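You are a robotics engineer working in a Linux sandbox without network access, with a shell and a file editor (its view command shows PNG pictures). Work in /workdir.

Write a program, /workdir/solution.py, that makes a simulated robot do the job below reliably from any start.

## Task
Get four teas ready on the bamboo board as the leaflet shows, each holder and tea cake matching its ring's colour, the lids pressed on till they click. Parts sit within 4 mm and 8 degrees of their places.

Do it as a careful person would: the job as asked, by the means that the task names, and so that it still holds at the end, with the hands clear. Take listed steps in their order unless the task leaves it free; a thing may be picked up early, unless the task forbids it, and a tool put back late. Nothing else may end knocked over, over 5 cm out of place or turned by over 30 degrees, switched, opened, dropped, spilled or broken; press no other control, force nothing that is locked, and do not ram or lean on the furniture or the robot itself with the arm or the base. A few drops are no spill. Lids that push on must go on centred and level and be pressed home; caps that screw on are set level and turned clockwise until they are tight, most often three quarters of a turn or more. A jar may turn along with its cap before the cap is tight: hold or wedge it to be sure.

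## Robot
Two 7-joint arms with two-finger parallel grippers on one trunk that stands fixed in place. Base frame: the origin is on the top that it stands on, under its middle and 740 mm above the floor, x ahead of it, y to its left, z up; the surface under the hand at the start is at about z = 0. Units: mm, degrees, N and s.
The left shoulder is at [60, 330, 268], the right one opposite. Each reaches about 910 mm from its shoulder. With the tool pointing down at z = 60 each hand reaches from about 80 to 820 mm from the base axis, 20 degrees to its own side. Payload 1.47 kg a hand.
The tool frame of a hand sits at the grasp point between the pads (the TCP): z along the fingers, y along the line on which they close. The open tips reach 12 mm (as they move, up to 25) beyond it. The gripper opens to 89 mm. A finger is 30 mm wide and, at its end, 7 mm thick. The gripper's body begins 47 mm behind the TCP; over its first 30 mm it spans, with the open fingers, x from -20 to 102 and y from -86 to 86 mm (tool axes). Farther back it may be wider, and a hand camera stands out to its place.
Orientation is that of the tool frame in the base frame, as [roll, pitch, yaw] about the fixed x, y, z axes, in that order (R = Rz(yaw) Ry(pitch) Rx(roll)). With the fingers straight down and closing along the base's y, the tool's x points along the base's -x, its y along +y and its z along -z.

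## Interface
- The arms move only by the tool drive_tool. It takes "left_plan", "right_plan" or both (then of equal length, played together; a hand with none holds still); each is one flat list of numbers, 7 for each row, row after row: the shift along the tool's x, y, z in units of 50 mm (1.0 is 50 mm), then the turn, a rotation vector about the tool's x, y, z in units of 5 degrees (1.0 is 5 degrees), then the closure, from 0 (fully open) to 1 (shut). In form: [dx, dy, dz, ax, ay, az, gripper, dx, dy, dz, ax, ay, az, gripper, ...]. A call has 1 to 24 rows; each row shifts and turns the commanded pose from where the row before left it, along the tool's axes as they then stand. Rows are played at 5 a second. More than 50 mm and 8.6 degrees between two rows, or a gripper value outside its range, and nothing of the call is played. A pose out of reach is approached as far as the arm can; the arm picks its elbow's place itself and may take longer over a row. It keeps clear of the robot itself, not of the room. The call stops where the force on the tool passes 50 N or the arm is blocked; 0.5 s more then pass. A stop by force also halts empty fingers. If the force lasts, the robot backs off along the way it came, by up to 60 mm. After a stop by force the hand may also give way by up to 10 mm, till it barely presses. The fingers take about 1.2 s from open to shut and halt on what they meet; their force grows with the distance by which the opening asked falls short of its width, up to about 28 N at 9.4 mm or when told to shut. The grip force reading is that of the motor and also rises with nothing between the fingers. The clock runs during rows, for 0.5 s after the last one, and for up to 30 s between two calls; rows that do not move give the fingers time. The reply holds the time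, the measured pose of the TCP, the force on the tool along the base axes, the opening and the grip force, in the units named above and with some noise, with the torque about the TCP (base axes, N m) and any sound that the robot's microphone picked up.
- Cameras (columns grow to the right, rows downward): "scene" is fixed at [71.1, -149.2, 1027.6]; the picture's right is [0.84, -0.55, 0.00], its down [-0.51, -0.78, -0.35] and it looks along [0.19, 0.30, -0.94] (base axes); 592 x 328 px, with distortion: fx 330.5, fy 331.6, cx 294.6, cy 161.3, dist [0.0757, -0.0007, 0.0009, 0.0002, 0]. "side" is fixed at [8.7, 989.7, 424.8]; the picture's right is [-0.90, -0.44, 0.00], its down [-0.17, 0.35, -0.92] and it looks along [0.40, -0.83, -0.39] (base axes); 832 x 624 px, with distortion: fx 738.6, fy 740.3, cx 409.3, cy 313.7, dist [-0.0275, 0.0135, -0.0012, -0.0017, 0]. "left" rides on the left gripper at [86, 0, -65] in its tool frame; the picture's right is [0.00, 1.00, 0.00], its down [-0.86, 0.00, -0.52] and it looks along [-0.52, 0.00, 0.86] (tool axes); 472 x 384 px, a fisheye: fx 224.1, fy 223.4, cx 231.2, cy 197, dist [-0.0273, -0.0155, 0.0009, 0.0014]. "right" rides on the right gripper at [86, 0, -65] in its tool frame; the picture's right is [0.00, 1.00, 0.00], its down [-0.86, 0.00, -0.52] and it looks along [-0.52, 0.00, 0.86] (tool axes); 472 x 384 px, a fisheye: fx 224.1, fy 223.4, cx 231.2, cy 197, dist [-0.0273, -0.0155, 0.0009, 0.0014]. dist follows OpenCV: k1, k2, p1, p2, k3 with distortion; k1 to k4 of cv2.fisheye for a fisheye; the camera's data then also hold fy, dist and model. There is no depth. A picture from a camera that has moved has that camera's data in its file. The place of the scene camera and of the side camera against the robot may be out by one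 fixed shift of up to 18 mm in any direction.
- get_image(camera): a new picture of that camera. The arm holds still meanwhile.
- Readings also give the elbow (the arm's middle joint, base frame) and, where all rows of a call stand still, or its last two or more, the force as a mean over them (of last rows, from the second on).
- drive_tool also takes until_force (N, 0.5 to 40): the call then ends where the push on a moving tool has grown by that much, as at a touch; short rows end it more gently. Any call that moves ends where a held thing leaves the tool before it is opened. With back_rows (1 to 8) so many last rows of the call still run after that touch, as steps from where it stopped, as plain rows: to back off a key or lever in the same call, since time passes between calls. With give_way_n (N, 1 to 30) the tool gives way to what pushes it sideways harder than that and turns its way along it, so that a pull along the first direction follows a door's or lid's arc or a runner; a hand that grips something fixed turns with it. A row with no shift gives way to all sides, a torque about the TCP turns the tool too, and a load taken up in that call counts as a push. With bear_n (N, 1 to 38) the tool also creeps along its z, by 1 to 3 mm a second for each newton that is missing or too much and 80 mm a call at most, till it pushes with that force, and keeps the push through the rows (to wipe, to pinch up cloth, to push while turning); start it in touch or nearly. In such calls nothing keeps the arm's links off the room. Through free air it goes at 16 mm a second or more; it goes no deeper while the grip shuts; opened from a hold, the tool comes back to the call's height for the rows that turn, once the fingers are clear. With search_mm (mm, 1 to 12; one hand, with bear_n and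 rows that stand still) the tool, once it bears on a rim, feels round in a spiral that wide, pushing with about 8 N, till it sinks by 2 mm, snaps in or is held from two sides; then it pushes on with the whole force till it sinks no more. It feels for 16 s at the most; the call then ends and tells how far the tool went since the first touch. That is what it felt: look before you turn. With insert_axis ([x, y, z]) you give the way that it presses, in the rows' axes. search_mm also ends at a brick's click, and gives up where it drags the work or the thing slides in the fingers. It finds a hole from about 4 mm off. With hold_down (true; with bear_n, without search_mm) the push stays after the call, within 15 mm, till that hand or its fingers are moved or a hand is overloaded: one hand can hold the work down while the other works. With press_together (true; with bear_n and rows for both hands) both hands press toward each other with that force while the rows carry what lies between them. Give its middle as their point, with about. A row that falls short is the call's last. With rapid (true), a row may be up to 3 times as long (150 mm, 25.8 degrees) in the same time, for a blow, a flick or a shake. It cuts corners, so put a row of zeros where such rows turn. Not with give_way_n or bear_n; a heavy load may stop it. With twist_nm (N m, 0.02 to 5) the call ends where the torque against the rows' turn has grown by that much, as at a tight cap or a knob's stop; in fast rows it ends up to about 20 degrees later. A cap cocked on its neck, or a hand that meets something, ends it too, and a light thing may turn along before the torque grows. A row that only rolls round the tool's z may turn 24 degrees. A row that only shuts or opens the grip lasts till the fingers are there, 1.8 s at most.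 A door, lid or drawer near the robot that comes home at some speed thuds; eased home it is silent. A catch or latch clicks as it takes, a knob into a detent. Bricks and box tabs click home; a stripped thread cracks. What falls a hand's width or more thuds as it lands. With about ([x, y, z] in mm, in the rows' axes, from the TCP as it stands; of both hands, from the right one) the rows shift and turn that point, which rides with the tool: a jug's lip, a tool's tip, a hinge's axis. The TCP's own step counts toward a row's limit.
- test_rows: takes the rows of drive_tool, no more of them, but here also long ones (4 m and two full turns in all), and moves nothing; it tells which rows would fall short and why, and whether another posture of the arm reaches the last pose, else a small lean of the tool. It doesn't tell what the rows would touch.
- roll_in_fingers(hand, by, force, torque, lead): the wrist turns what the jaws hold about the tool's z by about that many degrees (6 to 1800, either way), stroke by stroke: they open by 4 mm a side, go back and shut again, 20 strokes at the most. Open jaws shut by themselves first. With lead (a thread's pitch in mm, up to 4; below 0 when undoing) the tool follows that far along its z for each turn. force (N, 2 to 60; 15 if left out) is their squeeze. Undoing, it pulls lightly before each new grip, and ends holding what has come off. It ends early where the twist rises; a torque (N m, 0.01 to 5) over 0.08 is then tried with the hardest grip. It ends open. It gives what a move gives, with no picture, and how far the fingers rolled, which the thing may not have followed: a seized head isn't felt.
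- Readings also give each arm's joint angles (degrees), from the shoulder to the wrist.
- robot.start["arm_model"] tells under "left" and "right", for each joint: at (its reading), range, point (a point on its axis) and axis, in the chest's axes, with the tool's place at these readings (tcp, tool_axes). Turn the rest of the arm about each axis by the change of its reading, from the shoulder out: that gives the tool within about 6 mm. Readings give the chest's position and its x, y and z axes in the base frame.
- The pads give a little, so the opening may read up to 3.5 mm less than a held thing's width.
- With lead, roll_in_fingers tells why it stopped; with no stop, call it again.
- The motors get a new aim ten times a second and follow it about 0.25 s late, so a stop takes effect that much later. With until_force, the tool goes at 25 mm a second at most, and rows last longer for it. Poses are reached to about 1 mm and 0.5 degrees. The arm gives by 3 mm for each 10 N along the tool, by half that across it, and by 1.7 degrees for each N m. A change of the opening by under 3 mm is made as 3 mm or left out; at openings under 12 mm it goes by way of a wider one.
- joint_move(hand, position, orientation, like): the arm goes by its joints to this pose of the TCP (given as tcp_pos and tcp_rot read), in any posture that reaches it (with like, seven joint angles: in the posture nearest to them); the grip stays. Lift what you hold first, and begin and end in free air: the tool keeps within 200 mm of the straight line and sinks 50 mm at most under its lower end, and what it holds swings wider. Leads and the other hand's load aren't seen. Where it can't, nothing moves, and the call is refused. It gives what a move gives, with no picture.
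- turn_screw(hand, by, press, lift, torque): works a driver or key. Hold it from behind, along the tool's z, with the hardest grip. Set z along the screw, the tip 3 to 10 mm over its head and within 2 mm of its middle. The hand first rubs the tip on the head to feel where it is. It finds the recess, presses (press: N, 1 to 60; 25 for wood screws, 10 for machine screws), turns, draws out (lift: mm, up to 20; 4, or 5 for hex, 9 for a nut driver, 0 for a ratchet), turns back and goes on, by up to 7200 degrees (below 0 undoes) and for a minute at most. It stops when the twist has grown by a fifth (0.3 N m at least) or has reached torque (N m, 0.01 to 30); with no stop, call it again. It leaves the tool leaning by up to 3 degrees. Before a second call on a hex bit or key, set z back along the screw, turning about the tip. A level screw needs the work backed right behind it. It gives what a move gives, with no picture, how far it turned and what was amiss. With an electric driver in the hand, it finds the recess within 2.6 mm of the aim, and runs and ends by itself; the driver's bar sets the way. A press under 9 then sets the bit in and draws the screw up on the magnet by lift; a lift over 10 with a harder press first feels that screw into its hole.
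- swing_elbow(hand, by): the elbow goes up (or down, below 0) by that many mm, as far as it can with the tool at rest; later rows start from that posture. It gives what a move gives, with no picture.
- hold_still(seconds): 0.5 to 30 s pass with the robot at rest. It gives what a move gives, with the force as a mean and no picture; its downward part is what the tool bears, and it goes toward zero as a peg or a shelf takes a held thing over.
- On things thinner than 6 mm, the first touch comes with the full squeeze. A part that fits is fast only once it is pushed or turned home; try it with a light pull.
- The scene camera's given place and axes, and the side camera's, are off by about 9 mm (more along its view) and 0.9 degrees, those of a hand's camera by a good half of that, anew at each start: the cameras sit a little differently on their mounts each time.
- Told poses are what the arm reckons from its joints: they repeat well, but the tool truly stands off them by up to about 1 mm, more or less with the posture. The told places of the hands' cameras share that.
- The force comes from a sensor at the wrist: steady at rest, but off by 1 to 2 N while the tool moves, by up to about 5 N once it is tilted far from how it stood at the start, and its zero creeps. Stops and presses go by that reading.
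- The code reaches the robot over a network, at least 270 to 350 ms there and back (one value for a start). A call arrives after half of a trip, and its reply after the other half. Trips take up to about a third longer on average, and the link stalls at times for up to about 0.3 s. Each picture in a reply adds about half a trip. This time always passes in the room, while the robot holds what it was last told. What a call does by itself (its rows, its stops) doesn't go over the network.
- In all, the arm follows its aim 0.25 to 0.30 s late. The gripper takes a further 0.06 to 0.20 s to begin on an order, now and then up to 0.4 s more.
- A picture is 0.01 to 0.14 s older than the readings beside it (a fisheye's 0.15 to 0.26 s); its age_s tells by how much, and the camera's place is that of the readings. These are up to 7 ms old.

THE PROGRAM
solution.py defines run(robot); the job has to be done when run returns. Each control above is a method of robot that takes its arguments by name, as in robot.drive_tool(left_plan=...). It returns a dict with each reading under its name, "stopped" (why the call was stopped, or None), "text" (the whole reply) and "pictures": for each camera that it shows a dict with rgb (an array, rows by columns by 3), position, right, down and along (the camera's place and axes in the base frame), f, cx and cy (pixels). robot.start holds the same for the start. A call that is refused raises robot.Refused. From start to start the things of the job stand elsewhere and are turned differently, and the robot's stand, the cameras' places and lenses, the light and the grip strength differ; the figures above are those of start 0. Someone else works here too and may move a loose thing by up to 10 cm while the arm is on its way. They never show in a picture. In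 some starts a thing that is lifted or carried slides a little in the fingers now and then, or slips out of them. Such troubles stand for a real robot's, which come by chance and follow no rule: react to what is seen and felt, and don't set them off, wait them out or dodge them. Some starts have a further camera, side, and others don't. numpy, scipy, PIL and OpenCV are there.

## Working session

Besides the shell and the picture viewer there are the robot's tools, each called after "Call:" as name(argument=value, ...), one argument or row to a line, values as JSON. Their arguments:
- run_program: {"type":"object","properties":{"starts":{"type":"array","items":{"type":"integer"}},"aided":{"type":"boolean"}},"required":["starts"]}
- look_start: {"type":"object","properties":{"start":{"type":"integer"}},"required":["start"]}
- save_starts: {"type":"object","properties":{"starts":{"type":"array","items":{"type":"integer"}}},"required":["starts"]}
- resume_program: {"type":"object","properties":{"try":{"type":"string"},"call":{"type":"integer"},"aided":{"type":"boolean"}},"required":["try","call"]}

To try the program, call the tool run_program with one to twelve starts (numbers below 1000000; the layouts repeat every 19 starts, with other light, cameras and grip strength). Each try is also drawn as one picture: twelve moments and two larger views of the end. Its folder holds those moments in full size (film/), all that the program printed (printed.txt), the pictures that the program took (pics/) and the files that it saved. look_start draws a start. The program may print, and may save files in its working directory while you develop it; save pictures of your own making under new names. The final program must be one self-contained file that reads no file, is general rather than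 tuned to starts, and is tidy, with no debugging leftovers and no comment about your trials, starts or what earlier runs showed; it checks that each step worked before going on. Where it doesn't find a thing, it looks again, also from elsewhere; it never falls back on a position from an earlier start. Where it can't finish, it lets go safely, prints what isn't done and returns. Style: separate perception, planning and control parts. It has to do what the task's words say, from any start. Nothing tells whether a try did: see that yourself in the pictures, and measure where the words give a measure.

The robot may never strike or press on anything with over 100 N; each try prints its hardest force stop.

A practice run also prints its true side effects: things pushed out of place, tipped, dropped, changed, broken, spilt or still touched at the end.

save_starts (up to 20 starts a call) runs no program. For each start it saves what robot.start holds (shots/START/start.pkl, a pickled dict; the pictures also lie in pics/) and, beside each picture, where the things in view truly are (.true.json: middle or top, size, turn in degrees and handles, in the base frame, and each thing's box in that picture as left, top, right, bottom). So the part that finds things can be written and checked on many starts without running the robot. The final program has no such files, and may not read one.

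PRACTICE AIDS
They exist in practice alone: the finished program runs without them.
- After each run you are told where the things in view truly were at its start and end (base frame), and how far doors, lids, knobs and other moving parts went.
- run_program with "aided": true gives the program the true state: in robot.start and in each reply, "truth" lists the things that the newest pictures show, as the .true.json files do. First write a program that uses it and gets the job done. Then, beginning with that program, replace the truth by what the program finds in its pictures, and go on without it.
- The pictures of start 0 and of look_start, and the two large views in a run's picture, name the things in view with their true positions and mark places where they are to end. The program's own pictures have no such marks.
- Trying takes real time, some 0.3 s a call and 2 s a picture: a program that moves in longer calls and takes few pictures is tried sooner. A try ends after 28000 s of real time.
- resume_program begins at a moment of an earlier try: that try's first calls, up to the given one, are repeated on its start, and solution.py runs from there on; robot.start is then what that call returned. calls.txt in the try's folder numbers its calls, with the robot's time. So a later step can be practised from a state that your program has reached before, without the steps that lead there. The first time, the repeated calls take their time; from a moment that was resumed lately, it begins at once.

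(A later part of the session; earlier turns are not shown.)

```bash
cd /workdir && cat src/b_perception.py
```

```text
# =================================================================================================
# Perception
# =================================================================================================

# Each colour stands out in one weighted sum of red, green and blue.
COLOUR_WEIGHTS = {'red': (0.9, -1.6, 0.7), 'green': (-1.0, 1.6, -0.6), 'blue': (-0.3, -0.7, 1.0),
                  'yellow': (-0.7, 1.8, -1.1)}
# Hue (direction of log(R/G), log(G/B)) with its spread, and the least saturation.
COLOUR_HUE = {'red': (0, 28, 0.35), 'green': (145, 30, 0.3), 'blue': (232, 30, 0.35),
              'yellow': (84, 13, 0.55)}
WHITE_SATURATION = 0.27
DAYLIGHT_CAST = np.array([-0.05, -0.07])
LEAST_EDGE = 0.035      # least change of a feature per pixel that counts as an edge
GOOD_MATCH = 0.55       # share of its outline that the picture has to bear out for a part to count
# Circles by which a part that stands on a tray is told, as (height, radius, weight).
TELLING_CIRCLES = {'cup': [(77, 34.5, 0.6), (77, 30.5, -0.4), (4, 22, 0.8)],
                   'holder': [(45.5, 31.2, 1)], 'lid': [(10, 36, 1)], 'cake': [(13, 13.2, 1)]}
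SEARCH_RANGE = 300.0    # round the point under the camera
FIELD_OF_VIEW = 60.0    # from the optical axis


class View:
    """A hand camera's picture, with the pose of the camera and of the gripper that carries it."""

    def __init__(self, picture, tool, gap, correction):
        self.focal = np.array([picture['f'], picture['fy']])
        self.middle = np.array([picture['cx'], picture['cy']])
        self.distortion = np.array(picture['dist'])
        self.told_eye = tool.position + tool.axes @ CAMERA_AT
        self.told_axes = Rotation.from_matrix(
            np.array([picture['right'], picture['down'], picture['along']]).T).as_matrix()
        self.tool, self.boxes = tool, gripper_boxes(gap)
        self.correct(correction)

        rgb = cv2.GaussianBlur(picture['rgb'].astype(np.float32), (0, 0), 0.6)
        logs = np.log(cv2.GaussianBlur(rgb, (0, 0), 0.5) + 6)
        rgb /= cv2.GaussianBlur(rgb.mean(2), (0, 0), 10)[..., None] + 10
        self.chroma = -np.diff(logs) - np.float32(DAYLIGHT_CAST)
        self.features = {'white': rgb.min(2), 'bright': rgb.max(2)}
        for colour, weights in COLOUR_WEIGHTS.items():
            self.features[colour] = rgb @ np.float32(weights)
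            self.features[f'matt {colour}'] = logs @ np.float32(weights)

    def correct(self, correction):
        """Applies the camera's error of mounting: a shift and a turn in its own axes."""
        self.eye = self.told_eye + self.told_axes @ correction[:3]
        self.axes = self.told_axes @ turned(correction[3:])

    def project(self, points):
        """Pixels of points, and whether the picture holds them."""
        local = (points - self.eye) @ self.axes
        off_axis = np.maximum(np.hypot(local[..., 0], local[..., 1]), 1e-9)
        angle = np.arctan2(off_axis, local[..., 2])
        bent = angle * np.polyval([*self.distortion[::-1], 1], angle ** 2)
        pixels = local[..., :2] * (bent / off_axis)[..., None] * self.focal + self.middle
        size = np.array(self.chroma.shape[1::-1])
        inside = ((pixels > 3) & (pixels < size - 4)).all(-1) & (np.degrees(angle) < FIELD_OF_VIEW)
        return pixels, inside

    def sample(self, image, points):
        pixels = np.moveaxis(self.project(points)[0], -1, 0)[::-1]
        return map_coordinates(image, pixels, order=1, mode='nearest')

    def pixel_size(self, points):
        return np.linalg.norm(points - self.eye, axis=-1) / self.focal[0]

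    def shows(self, points, others=()):
        """Which points are in the picture and hidden neither by the gripper nor by other parts."""
        shown = self.project(points)[1]
        start = (self.eye - self.tool.position) @ self.tool.axes
        rays = (points - self.eye) @ self.tool.axes + 1e-9
        for low, high in self.boxes:
            a, b = (low - start) / rays, (high - start) / rays
            enter, leave = np.minimum(a, b).max(-1), np.maximum(a, b).min(-1)
            shown &= ~((enter < leave) & (enter < 1) & (leave > 0))
        for part in others:
            sight, length = unit(points - self.eye), np.linalg.norm(points - self.eye, axis=-1)
            nearest = sight @ (part.on_axis(part.height / 2) - self.eye)
            along = np.minimum(nearest[..., None] + np.arange(-50, 51, 2), length[..., None] - 2)
            shown &= ~part.contains(self.eye + along[..., None] * sight[..., None, :]).any(-1)
        return shown

    def share_of(self, colour, points):
        """Share of the points that show the colour."""
        x, y = (self.sample(self.chroma[..., i], points) for i in range(2))
        if colour == 'white':
            return float(np.mean(np.hypot(x, y) < WHITE_SATURATION))
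        hue, spread, least = COLOUR_HUE[colour]
        off_hue = wrap(np.degrees(np.arctan2(y, x)) - hue)
        return float(np.mean((np.hypot(x, y) > least) & (np.abs(off_hue) < spread)))

    def edge_offsets(self, feature, points, normals, reach):
        """Where, within reach along each normal, the feature falls most steeply; nan if nowhere."""
        pixel = self.pixel_size(points)
        half = int(np.ceil(max(reach / np.median(pixel), 2.0) / 0.5)) + 3
        steps = 0.5 * np.arange(-half, half + 1) * pixel[:, None]
        across = points[:, None] + steps[..., None] * normals[:, None]
        profile = self.sample(self.features[feature], across)
        fall = -gaussian_filter1d(profile, 1.2, axis=1, order=1, mode='nearest') / 0.5
        before, here, after = fall[:, 2:-4], fall[:, 3:-3], fall[:, 4:-2]
        nearness = 1 - 0.5 * np.linspace(-1, 1, here.shape[1]) ** 2
        peaks = np.where((here >= before) & (here > after), here, 0)
        rows, best = np.arange(len(points)), (peaks * nearness).argmax(1)
        before, here, after = before[rows, best], here[rows, best], after[rows, best]
        fraction = 0.5 * (before - after) / np.minimum(before - 2 * here + after, -1e-9)
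        offsets = steps[rows, best + 3] + fraction * 0.5 * pixel
        return np.where(peaks[rows, best] > LEAST_EDGE, offsets, np.nan)


def robust_step(jacobian, offsets, scale, spread, drift):
    """Change of the unknowns that best explains the offsets, heeding few of those that misfit.

    Each unknown is drawn back to its first value, from which it has drifted, as its spread tells.
    """
    found = np.isfinite(offsets)
    jacobian, offsets = jacobian[found], offsets[found]
    stiffness = 1 / np.square(spread)
    step, weights = np.zeros(len(spread)), np.ones(len(offsets))
    for width in (4, 2, 1, 1, 1):
        weighted = jacobian.T * weights / scale ** 2
        step = np.linalg.solve(weighted @ jacobian + np.diag(stiffness),
                               weighted @ offsets - stiffness * drift)
        weights = 1 / (1 + ((offsets - jacobian @ step) / (width * scale)) ** 2) ** 2
    return step


def close_share(view, points, offsets):
    """Share of the points that have an edge right at them."""
    return float(np.mean(np.abs(offsets) < 0.5 + 0.7 * view.pixel_size(points)))


def in_work_area(points):
    x, y = points[..., 0], points[..., 1]
    return (x > -20) & (x < LEAFLET_X) & (np.abs(y) < 680) & (np.hypot(x, y) > 70)


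def circle_seeds(view, colours, circles, count, matt=False):
    """For each colour, the likeliest places of a thing that shows these level circles.

    A circle is (height, radius, weight); with a weight over 0 the colour falls outward across it.
    """
    cell, span = 2.0, min(1.4 * view.eye[2], SEARCH_RANGE) + 40
    ticks = np.arange(-span, span, cell)
    grid = np.stack(np.meshgrid(ticks, ticks, 0, indexing='ij'), -1)[:, :, 0]
    grid += at_height(view.eye, 0)
    ticks = cell * np.arange(-22, 23)
    spokes = np.stack(np.meshgrid(ticks, ticks, indexing='ij'), -1)
    scores = dict.fromkeys(colours, 0.0)
    for z, radius, weight in circles:
        shown = cv2.resize(np.uint8(view.shows(grid[::3, ::3] + z * UP)), grid.shape[:2])
        pixels = np.float32(view.project(grid + z * UP)[0])
        band = np.exp(-0.5 * ((np.linalg.norm(spokes, axis=-1) - radius) / 1.5) ** 2)
        kernel = -weight * unit(spokes) * (band / band.sum())[..., None]
        for colour in colours:
            flat = cv2.remap(view.features['matt ' * matt + colour], pixels, None, cv2.INTER_LINEAR)
            slope = np.stack(np.gradient(cv2.GaussianBlur(flat, (0, 0), 0.8)), -1)
            slope *= (shown / np.sqrt((slope ** 2).sum(-1) + 0.04 ** 2))[..., None]
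            for i in range(2):
                scores[colour] += cv2.filter2D(slope[..., i], -1, kernel[..., i],
                                               borderType=cv2.BORDER_CONSTANT)
    seeds = []
    for colour, score in scores.items():
        peaks = (score == maximum_filter(score, 7)) & (score > 0.2) & in_work_area(grid)
        seeds += [(colour, seed) for seed in grid[peaks][np.argsort(-score[peaks])[:count]]]
    return seeds


# ---- the board, and the hand cameras' mounting --------------------------------------------------

def ring_edges(view, board, reach, others=()):
    """Points on the rings' edges, their normals across the line of sight, and the offsets seen."""
    spokes = heading(np.arange(0, 360, 6.0))
    found = [(np.zeros((0, 3)), np.zeros((0, 3)), np.zeros(0))]
    for colour in RING_AT:
        for radius, outward in zip(RING_RADII, (-1, 1)):
            points = board.ring(colour) + radius * spokes
            normals = unit(np.cross(points - view.eye, np.cross(spokes, UP))) * outward
            normals *= np.sign((normals * spokes).sum(1) * outward)[:, None]
            shown = view.shows(points, others) & view.shows(points + 2 * normals, others)
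            if shown.any():
                points, normals = points[shown], normals[shown]
                found.append((points, normals, view.edge_offsets(colour, points, normals, reach)))
    return [np.concatenate(column) for column in zip(*found)]


def board_jacobian(board, points, normals):
    swing = np.radians(np.cross(UP, points - board.centre))
    return np.column_stack([normals[:, :2], (normals * swing).sum(1)])


def fit_board(view, board, others=(), reaches=(4, 2, 1.2), least=0.5):
    """The board's pose near a guess, or None if the picture does not bear it out."""
    for reach in reaches:
        points, normals, offsets = ring_edges(view, board, reach, others)
        if len(points) < 50:
            return None
        step = robust_step(board_jacobian(board, points, normals), offsets, reach / 4,
                           (10, 10, 5), 0)
        board = Board(board.centre + [step[0], step[1], 0], board.turn + step[2])
    points, _, offsets = ring_edges(view, board, 1.2, others)
    return board if close_share(view, points, offsets) >= least else None


def find_board(view, others=(), least=0.5):
    """Searches the whole picture for rings that lie as those of the board do."""
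    seeds = circle_seeds(view, RING_AT, [(BOARD_Z, RING_RADII[1], 1)], 3)
    guesses = []
    for first, a in seeds:
        for second, b in seeds:
            link = np.subtract(RING_AT[second], RING_AT[first])
            if first < second and abs(apart(a, b) - np.linalg.norm(link)) < 9:
                board = Board(np.zeros(3), wrap(azimuth(b - a) - azimuth(link)))
                middle = (a + b - board.ring(first) - board.ring(second)) / 2
                board.centre = at_height(middle, BOARD_Z)
                rings = {colour for colour, seed in seeds if apart(seed, board.ring(colour)) < 12}
                guesses.append((len(rings), board))
    for _, guess in sorted(guesses, key=lambda entry: -entry[0])[:5]:
        board = fit_board(view, guess, others, (6, 4, 2, 1.2), least)
        if board:
            return board
    return None


def calibrate(views, board):
    """The hand camera's error of mounting and the board's pose, from views of the empty board.

    Gives None for both if the views do not agree.
    """
    correction = np.zeros(6)
    boards = [fit_board(view, board, reaches=(14, 10, 6, 4, 3), least=0) for view in views]
    if None in boards:
        return None, None
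    for reach in (4, 3, 2, 1.5, 1.2, 1.2):
        rows, misfits = [], []
        for view, own in zip(views, boards):
            points, normals, offsets = ring_edges(view, own, reach)
            on_board = board.centre + (points - own.centre) @ turned((board.turn - own.turn) * UP).T
            swing = np.radians(np.cross(points - view.eye, normals))
            rows.append(np.hstack([-normals @ view.told_axes, -swing @ view.told_axes,
                                   board_jacobian(board, on_board, normals)]))
            misfits.append(offsets - (normals * (on_board - points)).sum(1))
        step = robust_step(np.vstack(rows), np.concatenate(misfits), reach / 3,
                           (3, 3, 6, 0.2, 0.2, 0.2, 50, 50, 50), np.r_[correction, 0, 0, 0])
        correction = correction + step[:6]
        board = Board(board.centre + [step[6], step[7], 0], board.turn + step[8])
        boards = [board] * len(views)
        for view in views:
            view.correct(correction)
    for view in views:
        points, _, offsets = ring_edges(view, board, 1.2)
        if close_share(view, points, offsets) < 0.6:
            return None, None
    return correction, board


# ---- the parts ----------------------------------------------------------------------------------

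def outline(part, eye):
    """Points of a part's outline as seen from the eye, with outward normals across the sight."""
    local_eye = part.to_local(eye)
    distance, facing = max(np.hypot(*local_eye[:2]), 1e-6), azimuth(local_eye)
    profile = PROFILE[part.kind]
    points, tangents = [], []
    spokes = heading(np.arange(0, 360, 5.0))
    for z, radius in profile:
        points.append(radius * spokes + z * UP)
        tangents.append(np.cross(UP, spokes))
    for (z0, r0), (z1, r1) in zip(profile, profile[1:]):
        grazing = (r0 + (r1 - r0) / (z1 - z0) * (local_eye[2] - z0)) / distance
        if abs(grazing) < 1 and z1 - z0 > 3:
            for spoke in heading(facing + np.degrees(np.arccos(grazing)) * np.array([-1, 1])):
                low, high = r0 * spoke + z0 * UP, r1 * spoke + z1 * UP
                points.append(np.linspace(low, high, int((z1 - z0) / 2.5) + 2)[1:-1])
                tangents.append(np.tile(high - low, (len(points[-1]), 1)))
    points = part.to_world(np.vstack(points))
    normals = unit(np.cross(points - eye, part.to_world(np.vstack(tangents)) - part.base))
    normals *= np.sign((normals * (points - part.on_axis(part.height / 2))).sum(1))[:, None]
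    free = beside_body(part, eye, points + 0.25 * normals)
    return points[free], normals[free]


def beside_body(part, eye, points):
    """Which points are seen neither in front of the part's body nor behind it."""
    along_sight = np.arange(-90, 90, 1.0)[:, None] * unit(points - eye)[:, None]
    return ~part.contains(points[:, None] + along_sight).any(1)


def handle_outline(part, eye):
    line = part.to_world(HANDLE)
    across = unit(np.cross(line - eye, np.gradient(line, axis=0)))
    normals = np.vstack([across, -across])
    points = np.vstack([line, line]) + HANDLE_RADIUS * normals
    passing = np.cross(line - eye, unit(points + 0.7 * normals - eye)[:, None])
    free = np.linalg.norm(passing, axis=-1).min(1) > HANDLE_RADIUS
    free &= beside_body(part, eye, points + normals)
    return points[free], normals[free]


def contours(part, eye):
    """Lines across which a feature falls, as (feature, points, normals).

    Of a holder that is not close by only the rim counts: its glossy wall mirrors the table. The
    skirt of a lid that lies on the table is mostly in shadow, so its edge is left out.
    """
    def rim(radius, outward):
        spokes = heading(np.arange(0, 360, 5.0))
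        points = part.to_world(radius * spokes + RIM[part.kind][0] * UP)
        normals = unit(np.cross(points - eye, part.to_world(np.cross(UP, spokes)) - part.base))
        return points, normals * outward * np.sign((normals @ part.frame * spokes).sum(1))[:, None]

    close = np.linalg.norm(part.base - eye) < 165
    if part.kind == 'holder' and not close:
        lines = [(part.colour, *rim(RIM['holder'][2], 1))]
    elif part.kind == 'lid' and part.base[2] < 30:
        points, normals = outline(replace(part, kind='lid without skirt'), eye)
        plain = normals[:, 2] > (-0.25 if close else -1)
        lines = [('white', points[plain], normals[plain])]
    else:
        lines = [('matt ' * (part.kind == 'cake') + part.colour, *outline(part, eye))]
    if part.kind in RIM:
        lines.append(('bright', *rim(RIM[part.kind][1], -1)))
    return lines


def part_edges(view, part, reach, others):
    """The part's edges in view, as ring_edges gives them, and the share of them that is in view."""
    lines = contours(part, view.eye)
    found = [(np.zeros((0, 3)), np.zeros((0, 3)), np.zeros(0))]
    for feature, points, normals in lines:
        shown = view.shows(points + normals, others) & view.shows(points - normals, others)
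        if shown.any():
            points, normals = points[shown], normals[shown]
            found.append((points, normals, view.edge_offsets(feature, points, normals, reach)))
    points, normals, offsets = [np.concatenate(column) for column in zip(*found)]
    return points, normals, offsets, len(points) / sum(len(line[1]) for line in lines)


def fit_part(view, guess, others=(), reaches=(5, 3, 1.5), shifts=None, turns=(), least_shown=0.3):
    """Moves a guess onto the edges in the picture; its match tells how well they bear it out.

    shifts and turns list the ways in which it may move, each a vector as long as is likely.
    """
    shifts = np.array([(10, 0, 0), (0, 10, 0)] if shifts is None else shifts, float)
    turns = np.array(turns, float).reshape(-1, 3)
    part, drift = replace(guess, match=0.0, seen_from=view.eye), np.zeros(len(shifts) + len(turns))
    for reach in reaches:
        points, normals, offsets, shown = part_edges(view, part, reach, others)
        if shown < least_shown:
            return part
        pivot = part.on_axis(0.8 * part.height)
        swing = np.radians(np.cross(points - pivot, normals))
        step = robust_step(np.hstack([normals @ shifts.T, swing @ turns.T]), offsets,
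                           max(reach / 4, 0.4), np.ones(len(drift)), drift)
        drift += step
        rotation = turned(step[len(shifts):] @ turns)
        part.base = pivot + rotation @ (part.base - pivot) + step[:len(shifts)] @ shifts
        part.frame = rotation @ part.frame
    points, _, offsets, shown = part_edges(view, part, 1.5, others)
    inside = points + 5 * unit(part.on_axis(0.6 * part.height) - points)
    if shown >= least_shown and view.share_of(part.colour, inside) > 0.25:
        part.match = close_share(view, points, offsets)
    return part


def with_turn(view, part, others=(), within=180):
    """The part, turned about its axis so that a holder's handle lies as in the picture."""
    if part.kind != 'holder':
        return part
    angles = np.arange(-within, within, 2.0)
    spin = Rotation.from_rotvec(angles[:, None] * UP, degrees=True).as_matrix()
    points = part.to_world(np.einsum('aij,pj->api', spin, HANDLE[::2]))
    sideways = (heading(angles + 90) @ part.frame.T)[:, None]

    def colour(offset):
        return view.sample(view.features[part.colour], points + offset * sideways)

    contrast = np.minimum(colour(-1) - colour(-7), colour(1) - colour(7))
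    score = (np.clip(contrast, -0.2, 1.0) * view.shows(points, [part, *others])).sum(1)
    seen = replace(part, frame=part.frame @ spin[gaussian_filter1d(score, 1, mode='wrap').argmax()])
    for reach in (4, 2.5, 1.5):
        points, normals = handle_outline(seen, view.eye)
        shown = view.shows(points, others)
        if shown.sum() < 6:
            return replace(part, handle_seen=False)
        points, normals = points[shown], normals[shown]
        offsets = view.edge_offsets(part.colour, points, normals, reach)
        swing = np.radians(np.cross(points - seen.base, normals)) @ seen.frame[:, 2:]
        seen.frame = seen.frame @ turned(robust_step(swing, offsets, reach / 4, [5], 0) * UP)
    seen.handle_seen = close_share(view, points, offsets) >= 0.5
    return seen if seen.handle_seen else replace(part, handle_seen=False)


def level_under(view, part, board):
    """Height of what a part stands on: its seat, the board, a grey tray or the wooden table."""
    if board.covers(part.base):
        sunk = min(apart(part.base, board.ring(colour)) for colour in RING_AT) < 9
        return SEAT_Z[part.kind] if sunk else BOARD_Z
    around = at_height(part.base, TRAY_Z) + (part.radius + 5) * heading(np.arange(0, 360, 10.0))
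    around = around[view.shows(around, [part])]
    warmth = view.sample(view.chroma.sum(2), around)
    return TABLE_Z if np.sum(warmth > 0.35) > 0.7 * len(around) else TRAY_Z


def fit_standing(view, guess, board, others):
    """An upright part near the guess, at the level of what it stands on."""
    part = fit_part(view, guess, others)
    if part.match > 0.3:
        level = level_under(view, part, board)
        if level != part.base[2]:
            part = fit_part(view, part.at_level(level), others)
    return part


def fit_close(view, part, others):
    """A part that was seen from above, from close by: the two sights tell tray from table."""
    levels = (TABLE_Z, TRAY_Z) if part.base[2] <= TRAY_Z else (part.base[2],)
    fits = [(guess, fit_part(view, guess, others, least_shown=0.2))
            for guess in map(part.at_level, levels)]
    guess, seen = min(fits, key=lambda fit: apart(fit[0].base, fit[1].base) - 3 * fit[1].match
                      + 0.2 * abs(fit[0].base[2] - part.base[2]))
    there = seen.match > 0.35 and apart(seen.base, guess.base) < 4
    return with_turn(view, seen, within=20) if there else None


def overlap(a, b):
    return apart(a.base, b.base) < a.radius + b.radius - 10


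def find_parts(view, board, known):
    """The upright parts in the picture, other than those that are known already."""
    found = []
    for kind, circles in TELLING_CIRCLES.items():
        colours, count = (RING_AT, 3) if kind in ('holder', 'cake') else (['white'], 8)
        z, radius, _ = circles[0]
        for colour, seed in circle_seeds(view, colours, circles, count, matt=kind == 'cake'):
            part, others = Part(kind, colour, at_height(seed, TRAY_Z)), known + found
            inside = at_height(seed, z) + (radius - 5) * heading(np.arange(0, 360, 15.0))
            if view.share_of(colour, inside) < 0.2 or any(overlap(part, p) for p in others):
                continue
            part = fit_standing(view, part, board, others)
            if part.match > (0.8 if kind == 'lid' else GOOD_MATCH):
                part = with_turn(view, part, others)
                may_be_ring = kind == 'holder' and not part.handle_seen and board.covers(part.base)
                if not may_be_ring:
                    found.append(part)
    return found


def fit_held(view, hold, most_slide):
    """How a part lies in the fingers now, given how it lay; None if the picture does not tell."""
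    x, y, z = view.tool.axes.T
    if hold.kind == 'cake':
        ways = dict(shifts=(2 * x, 0.5 * y, z))
    else:
        rocking = 1.5 if hold.kind == 'cup' else 0.3
        ways = dict(shifts=(0.5 * x, 0.5 * y, 2 * z), turns=(rocking * x, 2 * y))
    before, best = view.tool.carrying(hold), None
    for slide in np.arange(0, most_slide, 5):
        guess = replace(before, base=before.base + slide * z)
        part = fit_part(view, guess, least_shown=0.2, **ways)
        if best is None or part.match > best.match + 0.1:
            best = part
        if best.match > 0.7:
            break
    if best.match < 0.45:
        return None
    ends = [np.array([part.base, part.on_axis(part.height)]) - view.eye for part in (before, best)]
    if np.linalg.norm(np.cross(unit(ends[0]), ends[1]), axis=1).max() < 1.3:
        best = replace(before, match=best.match)    # no slide shows across the line of sight
    return view.tool.hold_of(with_turn(view, best, within=20))


class Scene:
    """What is known to stand where."""

    def __init__(self):
        self.board = None
        self.loose = []
        self.placed = {}    # by kind and ring

    def parts(self, *but):
        return [part for part in self.loose + list(self.placed.values()) if part not in but]

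    def stack(self, ring):
        return [self.placed[kind, ring] for kind in STEPS if (kind, ring) in self.placed]

    def missing(self):
        return [(kind, ring) for kind in STEPS for ring in RING_AT
                if (kind, ring) not in self.placed]

    def update(self, view):
        """Finds the loose parts in a picture and forgets those that are plainly gone."""
        for part in list(self.loose):
            others = self.parts(part)
            if apart(part.base, view.eye) > 260 or part_edges(view, part, 1.5, others)[3] < 0.7:
                continue
            seen = fit_standing(view, part, self.board, others)
            if seen.match < 0.35:
                self.loose.remove(part)
            elif seen.match > GOOD_MATCH and (seen.seen_over < 1.1 * part.seen_over
                                              or apart(seen.base, part.base) > 3):
                self.loose[self.loose.index(part)] = with_turn(view, seen, others)
        self.loose += find_parts(view, self.board, self.parts())

    def again(self, part):
        """The present entry of a loose part; None if it has gone from its place."""
        same = [p for p in self.loose if str(p) == str(part) and apart(p.base, part.base) < 8]
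        return same[0] if same else None

    def supply(self, kind, ring):
        """The loose parts that would do for a ring; of a coloured kind, only the surest one."""
        parts = [p for p in self.loose if p.kind == kind and p.colour in (ring, 'white')]
        parts.sort(key=lambda part: part.seen_over / 1000 - part.match)
        lacking = sum(key[0] == kind for key in self.missing())
        return parts[:1 if kind in ('holder', 'cake') else lacking]

    def accounts_for(self, kind):
        """Whether a loose part is known for each ring that lacks one of that kind."""
        rings = [ring for lacking, ring in self.missing() if lacking == kind]
        return len({part for ring in rings for part in self.supply(kind, ring)}) >= len(rings)

    def seat(self, part, ring, turn):
        """The part as it is to stand at the ring, on what is there already."""
        middle = self.board.ring(ring)
        if part.kind in RESTS_ON:
            below = self.placed[RESTS_ON[part.kind], ring].base
            middle = (middle + below) / 2 if part.kind == 'cup' else below
        return replace(part, base=at_height(middle, SEAT_Z[part.kind]), frame=turned(turn * UP))

    def best_middle(self, ring):
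        """Where the cup has to stand for it and its cake to be nearest to their places."""
        holder, cup, cake = self.stack(ring)[:3]
        return (2 * self.board.ring(ring) + holder.base + cup.base - cake.base) / 3

    def move_cup(self, ring, middle):
        """Notes that a cup now stands there, with all that is in it and on it."""
        shift = at_height(middle - self.placed['cup', ring].base, 0)
        for part in self.stack(ring)[1:]:
            part.base = part.base + shift

    def misfit(self, kind, ring):
        """How far a placed part is from its place, as a share of what the task allows."""
        part = self.placed[kind, ring]
        shift = apart(part.base, self.board.ring(ring))
        if kind in RESTS_ON:
            shift = max(shift, apart(part.base, self.placed[RESTS_ON[kind], ring].base))
        skew = abs(wrap(part.turn - self.board.turn)) if kind == 'holder' else 0
        return max(shift / ALLOWED_SHIFT, skew / ALLOWED_TURN)

    def avoidable_misfit(self, kind, ring):
        """As much of that as moving this part could mend; a lid is moved with its cup."""
        part = self.placed[kind, ring]
        if kind == 'holder':
            return self.misfit(kind, ring)
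        best = self.best_middle(ring) if kind == 'lid' else self.seat(part, ring, 0).base
        return apart(part.base, best) / ALLOWED_SHIFT

    def refit_board(self, view, hiding=()):
        board = fit_board(view, self.board, self.parts() + list(hiding), least=0.4)
        if board:
            self.move_board(board)
        return board is not None

    def move_board(self, board):
        spin = turned((board.turn - self.board.turn) * UP)
        for part in self.placed.values():
            part.base = board.centre + spin @ (part.base - self.board.centre)
            part.frame = spin @ part.frame
        self.board = board

    def refit_placed(self, view, kind, ring, hiding=()):
        """Measures a placed part anew; tells whether it was found in its place."""
        part = self.placed[kind, ring]
        others = self.parts(*self.stack(ring)) + list(hiding)
        if kind == 'cup':
            others.append(self.placed['holder', ring])
        seen = fit_part(view, part, others, reaches=(8, 5, 3, 1.5))
        if seen.match > 0.5:
            if kind in ('cup', 'lid'):
                self.move_cup(ring, seen.base)
            self.placed[kind, ring] = with_turn(view, seen, others)
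        return seen.match > 0.5

    def unplace(self, kind, ring):
        """Forgets that a part is in its place, and all that was on it."""
        for above in STEPS[STEPS.index(kind):]:
            self.placed.pop((above, ring), None)
```

```bash
cd /workdir && cat src/d_planning.py src/e_control.py
```

```text
# =================================================================================================
# Planning
# =================================================================================================

WRIST_LIMIT = 158.0     # how far the camera's side may turn from pointing away from the shoulder
ELBOW_ROOM = 195.0      # nearer to its shoulder than this, a hand only moves straight in and out
TRAVEL_Z = 150.0        # an empty hand at this height clears everything that stands on the table


def wrist_angle(shoulder, pose):
    return wrap(pose.turn - azimuth(pose.position - shoulder))


def route(shoulder, start, goal, height, wrist=None):
    """Way points up to the height, round the shoulder and down, never winding up the wrist."""
    def kept_off(point):
        radius = apart(point, shoulder)
        return point + max(ELBOW_ROOM - radius, 0) * heading(azimuth(point - shoulder))

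    leave, arrive = (pose.at_height(max(height, pose.position[2])) for pose in (start, goal))
    a, b = kept_off(leave.position), kept_off(arrive.position)
    first, last = wrist_angle(shoulder, start), wrist_angle(shoulder, goal)
    if wrist is not None:
        first = wrist + wrap(first - wrist)
    count = int(max(np.linalg.norm(b - a) / 130, abs(last - first) / 60)) + 1
    across = []
    for t in np.linspace(0, 1, count + 1):
        position = kept_off(a + t * (b - a))
        turn = azimuth(position - shoulder) + first + t * (last - first)
        across.append(Pose.of(position, turn, start.lean + t * (goal.lean - start.lean)))
    return [leave, *across, arrive, goal]


@dataclass
class Grip:
    """How a kind of part is handled."""
    wide: float         # opening on the way down
    shut: float         # opening that is asked for, to hold it
    width: float        # opening when it is held
    contact: float      # height on the part at which the pads bear
    overlap: float      # how far the tips reach below that
    most_lean: int
    aside: float        # how far the hand keeps back from the seat while the camera measures it
    entry: float        # height over the release at which it is still clear of what takes it
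    drop: float = 0.0   # height over the seat at which it is let go
    off_axis: float = 0.0   # of a part that is pinched by its wall: where, and how steep that is
    slope: float = 0.0


GRIP = {
    'holder': Grip(wide=78, shut=54, width=60, contact=40, overlap=17, most_lean=30, aside=0,
                   entry=18),
    'cup': Grip(wide=24, shut=0, width=6, contact=62, overlap=9, most_lean=10, aside=40,
                entry=46, off_axis=28.1, slope=11),     # a squeeze across it would crush it
    'cake': Grip(wide=44, shut=22, width=26.5, contact=8, overlap=5, most_lean=10, aside=75,
                 entry=30, drop=48),     # the fingers fit no deeper into the cup
    'lid': Grip(wide=62, shut=46, width=52.4, contact=14, overlap=6, most_lean=10, aside=75,
                entry=12),
}


@dataclass
class Transfer:
    part: Part
    ring: str
    grasp: Pose
    turn: float     # of the part when it is in place

    def resembles(self, other):
        return (np.linalg.norm(self.grasp.lean - other.grasp.lean) < 5
                and abs(wrap(self.grasp.turn - other.grasp.turn)) < 25)

    def aimed_at(self, part):
        return replace(self, part=part, grasp=grasp_pose(part, self.grasp.turn, self.grasp.lean))


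def reach_in(part):
    """How far the finger tips reach below the top of a part."""
    grip = GRIP[part.kind]
    return part.height - grip.contact + grip.overlap


def grasp_leans(kind):
    grip = GRIP[kind]
    return [(roll, pitch, 0) for roll in {grip.slope, -grip.slope}
            for pitch in range(-grip.most_lean, grip.most_lean + 1, 10)]


def grasp_pose(part, turn, lean):
    grip = GRIP[part.kind]
    to_wall = grip.off_axis * np.sign(lean[0]) * heading(turn - 90)
    pose = Pose.of(part.on_axis(grip.contact) + to_wall, turn, lean)
    overlap = grip.overlap - 15 * np.tan(np.radians(abs(lean[1])))
    return pose.shifted((overlap - tip_reach(grip.width)) * pose.axes[:, 2])


def hold_after_grip(transfer, tool):
    """How the part will lie in the tool frame, once the fingers have drawn it to their middle."""
    hold, planned = tool.hold_of(transfer.part), transfer.grasp.hold_of(transfer.part)
    hold.base[1] = planned.base[1]
    return planned if GRIP[hold.kind].off_axis else hold


def pose_for(hold, place):
    """The tool's pose that brings a held part to a place."""
    axes = place.frame @ hold.frame.T
    return Pose(place.base - axes @ hold.base, axes)


def release_pose(hold, seat):
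    if hold.kind == 'cake':     # the fingers go straight into the cup, however the cake lies
        upright = Pose.of(seat.base, pose_for(hold, seat).turn)
        seat = replace(seat, frame=upright.axes @ hold.frame)
    return pose_for(hold, seat).shifted(GRIP[hold.kind].drop * UP)


def carry_height(hold):
    """Height of the tool at which a held part passes over the cups."""
    return max(TRAVEL_Z, 100 + hold.base[2])


def beside(pose, kind, z):
    """The pose at height z from which the camera looks down on the place under the given one."""
    return pose.at_height(z).shifted(-GRIP[kind].aside * heading(pose.turn))


def column(middle, radius, top):
    """Points on the wall and the top of an upright cylinder."""
    spokes = heading(np.linspace(0, 360, int(radius) + 6, endpoint=False))
    rings = [(radius, z) for z in np.arange(top, 0, -8.0)] + [(radius / 2, top)]
    return np.vstack([at_height(middle, z) + r * spokes for r, z in rings])


def handle_points(part):
    return part.to_world(np.vstack([HANDLE + (dx, dy, 2) for dx in (-3, 3) for dy in (-4, 4)]))


def obstacle_points(parts, board):
    """Points on all that a hand must keep clear of: parts, board, leaflet, mast and pedestals."""
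    points = [column(part.base, part.radius, part.base[2] + part.height) for part in parts]
    points += [handle_points(part) for part in parts if part.kind == 'holder']
    points += [column(pedestal, 50, 270) for pedestal in PEDESTALS]
    points += [column((0, 0), 35, 330), column((0, 0), 58, 110), column((55, 0), 32, 110)]
    y, z = np.meshgrid(board.centre[1] + np.arange(-260, 261, 12.0), np.arange(0, 280, 12.0))
    points.append(np.stack([LEAFLET_X + LEAFLET_SLOPE * z, y, z], -1).reshape(-1, 3))
    corners = BOARD_HALF * [(1, 1), (1, -1), (-1, -1), (-1, 1), (1, 1)]
    corners = board.centre + corners @ heading(np.array([board.turn, board.turn + 90]))
    points += [np.linspace(a, b, 32) for a, b in zip(corners, corners[1:])]
    return np.vstack(points)


def clearance(pose, gap, obstacles):
    boxes = np.concatenate([gripper_boxes(gap), CAMERA_AND_WRIST])[:, :, None]
    local = (obstacles - pose.position) @ pose.axes
    local = local[(np.abs(local - (30, 0, -110)) < (100, 110, 170)).all(1)]
    outside = np.maximum(boxes[:, 0] - local, local - boxes[:, 1]).clip(0)
    return np.sqrt((outside ** 2).sum(-1).min(initial=400))


def awkwardness(shoulder, pose, gaps, obstacles):
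    """What speaks against a pose: a wound wrist, little room, a folded arm; inf if it won't do."""
    wrist = abs(wrist_angle(shoulder, pose))
    if wrist > WRIST_LIMIT:
        return np.inf
    room = min(clearance(pose, gap, obstacles) for gap in gaps)
    folded = max(182 - apart(pose.position - 150 * pose.axes[:, 2], shoulder), 0)
    return (wrist / 150) ** 4 + 6 / min(room, 15) + folded / 8 if room > 2.5 else np.inf


def obstacles_round(scene, part):
    points = obstacle_points(scene.parts(part), scene.board)
    return np.vstack([points, handle_points(part)]) if part.kind == 'holder' else points


def transfers(scene, part, ring, shoulder):
    """Ways for one arm to take a part and set it in its place, the best first."""
    grip, options = GRIP[part.kind], []
    at_source = obstacles_round(scene, part)
    at_seat = obstacle_points(scene.parts(part, *scene.stack(ring)), scene.board)
    inward = azimuth(scene.board.centre - scene.board.ring(ring))

    def trouble_at_seat(grasp, turn):
        hold = grasp.hold_of(part)
        release = release_pose(hold, scene.seat(part, ring, turn))
        look = beside(release, part.kind, carry_height(hold))
        return (awkwardness(shoulder, release, [grip.wide], at_seat)
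                + awkwardness(shoulder, look, [grip.width], at_seat)
                + (part.kind == 'lid') * abs(wrap(release.turn - inward)) / 60)

    turns = np.arange(0, 360, 10.0)
    for lean in grasp_leans(part.kind):
        grasps = [grasp_pose(part, turn, lean) for turn in turns]
        if part.kind != 'holder':
            troubles = [trouble_at_seat(grasps[0], part.turn + spin) for spin in turns]
        for grasp in grasps:
            cost = awkwardness(shoulder, grasp, (grip.wide, grip.width), at_source)
            cost += abs(lean[1]) / 7
            if np.isinf(cost):
                continue
            if part.kind == 'holder':
                turn = scene.board.turn
                cost += trouble_at_seat(grasp, turn)
            else:
                turn = part.turn + turns[np.argmin(troubles)] - grasp.turn
                cost += min(troubles)
            options.append((cost, Transfer(part, ring, grasp, turn)))
    return [option for cost, option in sorted(options, key=lambda o: o[0]) if np.isfinite(cost)]


def revised(scene, transfer):
    """The same plan for the part as it is seen now; None if that plan no longer does."""
    part = scene.again(transfer.part)
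    if part is None or abs(wrap(part.turn - transfer.part.turn)) > 8:
        return None
    transfer = transfer.aimed_at(part)
    room = clearance(transfer.grasp, GRIP[part.kind].wide, obstacles_round(scene, part))
    return transfer if room > 1.5 else None


def way_on(shoulder, scene, transfer):
    """Way points from the grasp to the place."""
    hold = transfer.grasp.hold_of(transfer.part)
    release = release_pose(hold, scene.seat(transfer.part, transfer.ring, transfer.turn))
    height = carry_height(hold)
    look = beside(release, hold.kind, height)
    return route(shoulder, transfer.grasp, look, height) + [release.at_height(height), release]


def centring_stroke(cake, cup, ring):
    """The two points to which a cake is dragged, for it and its cup to end in the ring's middle.

    The cup comes along till it has used up its play; only then does the cake slide in it.
    """
    way, off = unit(at_height(cup - cake, 0)), at_height(cup - ring, 0)
    room = np.sqrt(max(CUP_PLAY ** 2 - np.cross(off, way)[2] ** 2, 0)) - off @ way
    return cup + max(room, 0) * way, ring


# =================================================================================================
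# Control
# =================================================================================================

OPEN = 89.0
ROW_SHIFT, ROW_TURN = 50.0, 5.0     # units of a row
MOST_ROWS = 24
LEAST_GRIP = 1.2
LOW_ELBOW = 520.0
PARKED_JOINTS = [-45, 0, 0, 120, 0, 60, 45]     # all far from their ends


class Setback(Exception):
    """A step did not work out; the job looks round and tries again."""


class Arm:
    """One arm with its gripper and camera."""

    def __init__(self, robot, name):
        self.robot, self.name = robot, name
        self.reply = robot.start
        self.shoulder = at_height(robot.start['arm_model'][name]['point'][0], 0)
        self.side = 1 if name == 'left' else -1
        self.aim, self.gap_asked = self.pose, OPEN
        self.correction = np.zeros(6)
        self.heard = ''

    def reading(self, name):
        return np.array(self.reply[f'{self.name}_{name}'], float)

    @property
    def pose(self):
        axes = Rotation.from_euler('xyz', self.reading('tcp_rot'), degrees=True).as_matrix()
        return Pose(self.reading('tcp_pos'), axes)

    @property
    def gap(self):
        return float(self.reading('finger_gap'))

    @property
    def force(self):
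        return self.reading('contact_force')

    @property
    def holds(self):
        """Whether the fingers bear on something."""
        return self.gap > 2.5 and self.reading('finger_force') > LEAST_GRIP

    def look(self):
        picture = self.robot.get_image(camera=self.name)['pictures'][self.name]
        return View(picture, self.pose, self.gap, self.correction)

    def route_to(self, goal, height=TRAVEL_Z):
        wrist = self.side * self.reading('joint angles')[6]
        return route(self.shoulder, self.aim, goal, height, wrist)

    def rows(self, way, gap, shift=45.0, turn=8.0):
        """Rows that lead from the present aim through the way points."""
        rows, here = [], self.aim
        for pose in way:
            move, spin = pose.position - here.position, rotation_vector(here.axes.T @ pose.axes)
            size = max(np.linalg.norm(move) / shift, np.linalg.norm(spin) / turn)
            count = int(np.ceil(size - 1e-6))
            for i in range(count):
                axes = here.axes @ turned(spin * i / count)
                rows.append([*(move @ axes / count / ROW_SHIFT), *(spin / count / ROW_TURN),
                             1 - gap / OPEN])
            here = pose
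        return rows

    def rest(self, count=3):
        return [[0.0] * 6 + [1 - self.gap_asked / OPEN]] * count

    def plan_of(self, rows):
        return {f'{self.name}_plan': [float(number) for row in rows for number in row]}

    def reaches(self, way, gap=OPEN):
        rows = self.rows(way, gap, shift=400, turn=120) or self.rest()
        return 'every row is in reach' in self.robot.test_rows(**self.plan_of(rows))['text']

    def can_go(self, goal):
        return (abs(wrist_angle(self.shoulder, goal)) <= WRIST_LIMIT
                and self.reaches(self.route_to(goal), self.gap_asked))

    def play(self, rows, **options):
        """Plays the rows; gives the reason if they were stopped."""
        for first in range(0, len(rows), MOST_ROWS):
            self.reply = self.robot.drive_tool(**self.plan_of(rows[first:first + MOST_ROWS]),
                                               **options)
            self.heard += str(self.reply.get('heard') or '')
            if self.reply['stopped']:
                self.aim = self.pose
                return self.reply['stopped']
        return None

    def follow(self, way, pace=45.0, within=3.0):
        """Goes through the way points and works off the error that is left at the last."""
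        stopped = self.play(self.rows(way, self.gap_asked, pace) + self.rest())
        if stopped:
            raise Setback(f'the {self.name} arm stopped: {stopped}')
        self.aim = goal = way[-1]
        for _ in range(3):
            error = goal.position - self.pose.position
            skew = rotation_vector(self.pose.axes.T @ goal.axes)
            if np.linalg.norm(error) > 15 or np.linalg.norm(skew) > 5:
                self.aim = self.pose
                raise Setback(f'the {self.name} arm fell short')
            if np.linalg.norm(error * (1, 1, 0.5)) < within and np.abs(skew).max() < within / 2:
                break
            shift, spin = 0.7 * error @ goal.axes / ROW_SHIFT, 0.7 * skew / ROW_TURN
            self.play([[*shift, *spin, 1 - self.gap_asked / OPEN]] + self.rest())

    def raise_elbow(self):
        """Work close to the shoulder swings the elbow down, which cuts short the arm's reach."""
        if self.reading('elbow')[2] < LOW_ELBOW and 20 < abs(self.reading('joint angles')[2]) < 160:
            self.reply = self.robot.swing_elbow(hand=self.name, by=400)

    def go(self, goal, height=TRAVEL_Z, pace=45.0, within=3.0):
        self.raise_elbow()
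        self.follow(self.route_to(goal, height), pace, within)

    def park(self):
        """Goes out to the side, where the upper arm stands upright and can be unwound."""
        self.go(Pose.of((380, 650 * self.side, 260), 90 * self.side))
        if abs(self.reading('joint angles')[2]) > 30:
            self.reply = self.robot.joint_move(
                hand=self.name, position=self.reading('tcp_pos').tolist(),
                orientation=self.reading('tcp_rot').tolist(), like=PARKED_JOINTS)
            self.aim = self.pose

    def rise_to(self, z, pace=25.0):
        """Goes straight up, gently at first."""
        start = self.aim.position[2]
        if z > start + 15:
            self.follow([self.aim.at_height(start + 15)], pace=8)
        if z > start:
            self.follow([self.aim.at_height(z)], pace)

    def feel_to(self, goal, force, pace=5.0):
        """Moves toward the goal till the push grows by the force; tells whether it did."""
        touched = self.play(self.rows([goal], self.gap_asked, pace), until_force=force)
        if not touched:
            self.aim = goal
        return bool(touched)

    def grip(self, gap):
        self.gap_asked = gap
        for _ in range(3):
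            if not self.play(self.rest()):
                break

    def nudge(self, shift):
        goal = self.aim.shifted(shift)
        if not self.play(self.rows([goal], self.gap_asked) + self.rest()):
            self.aim = goal
```

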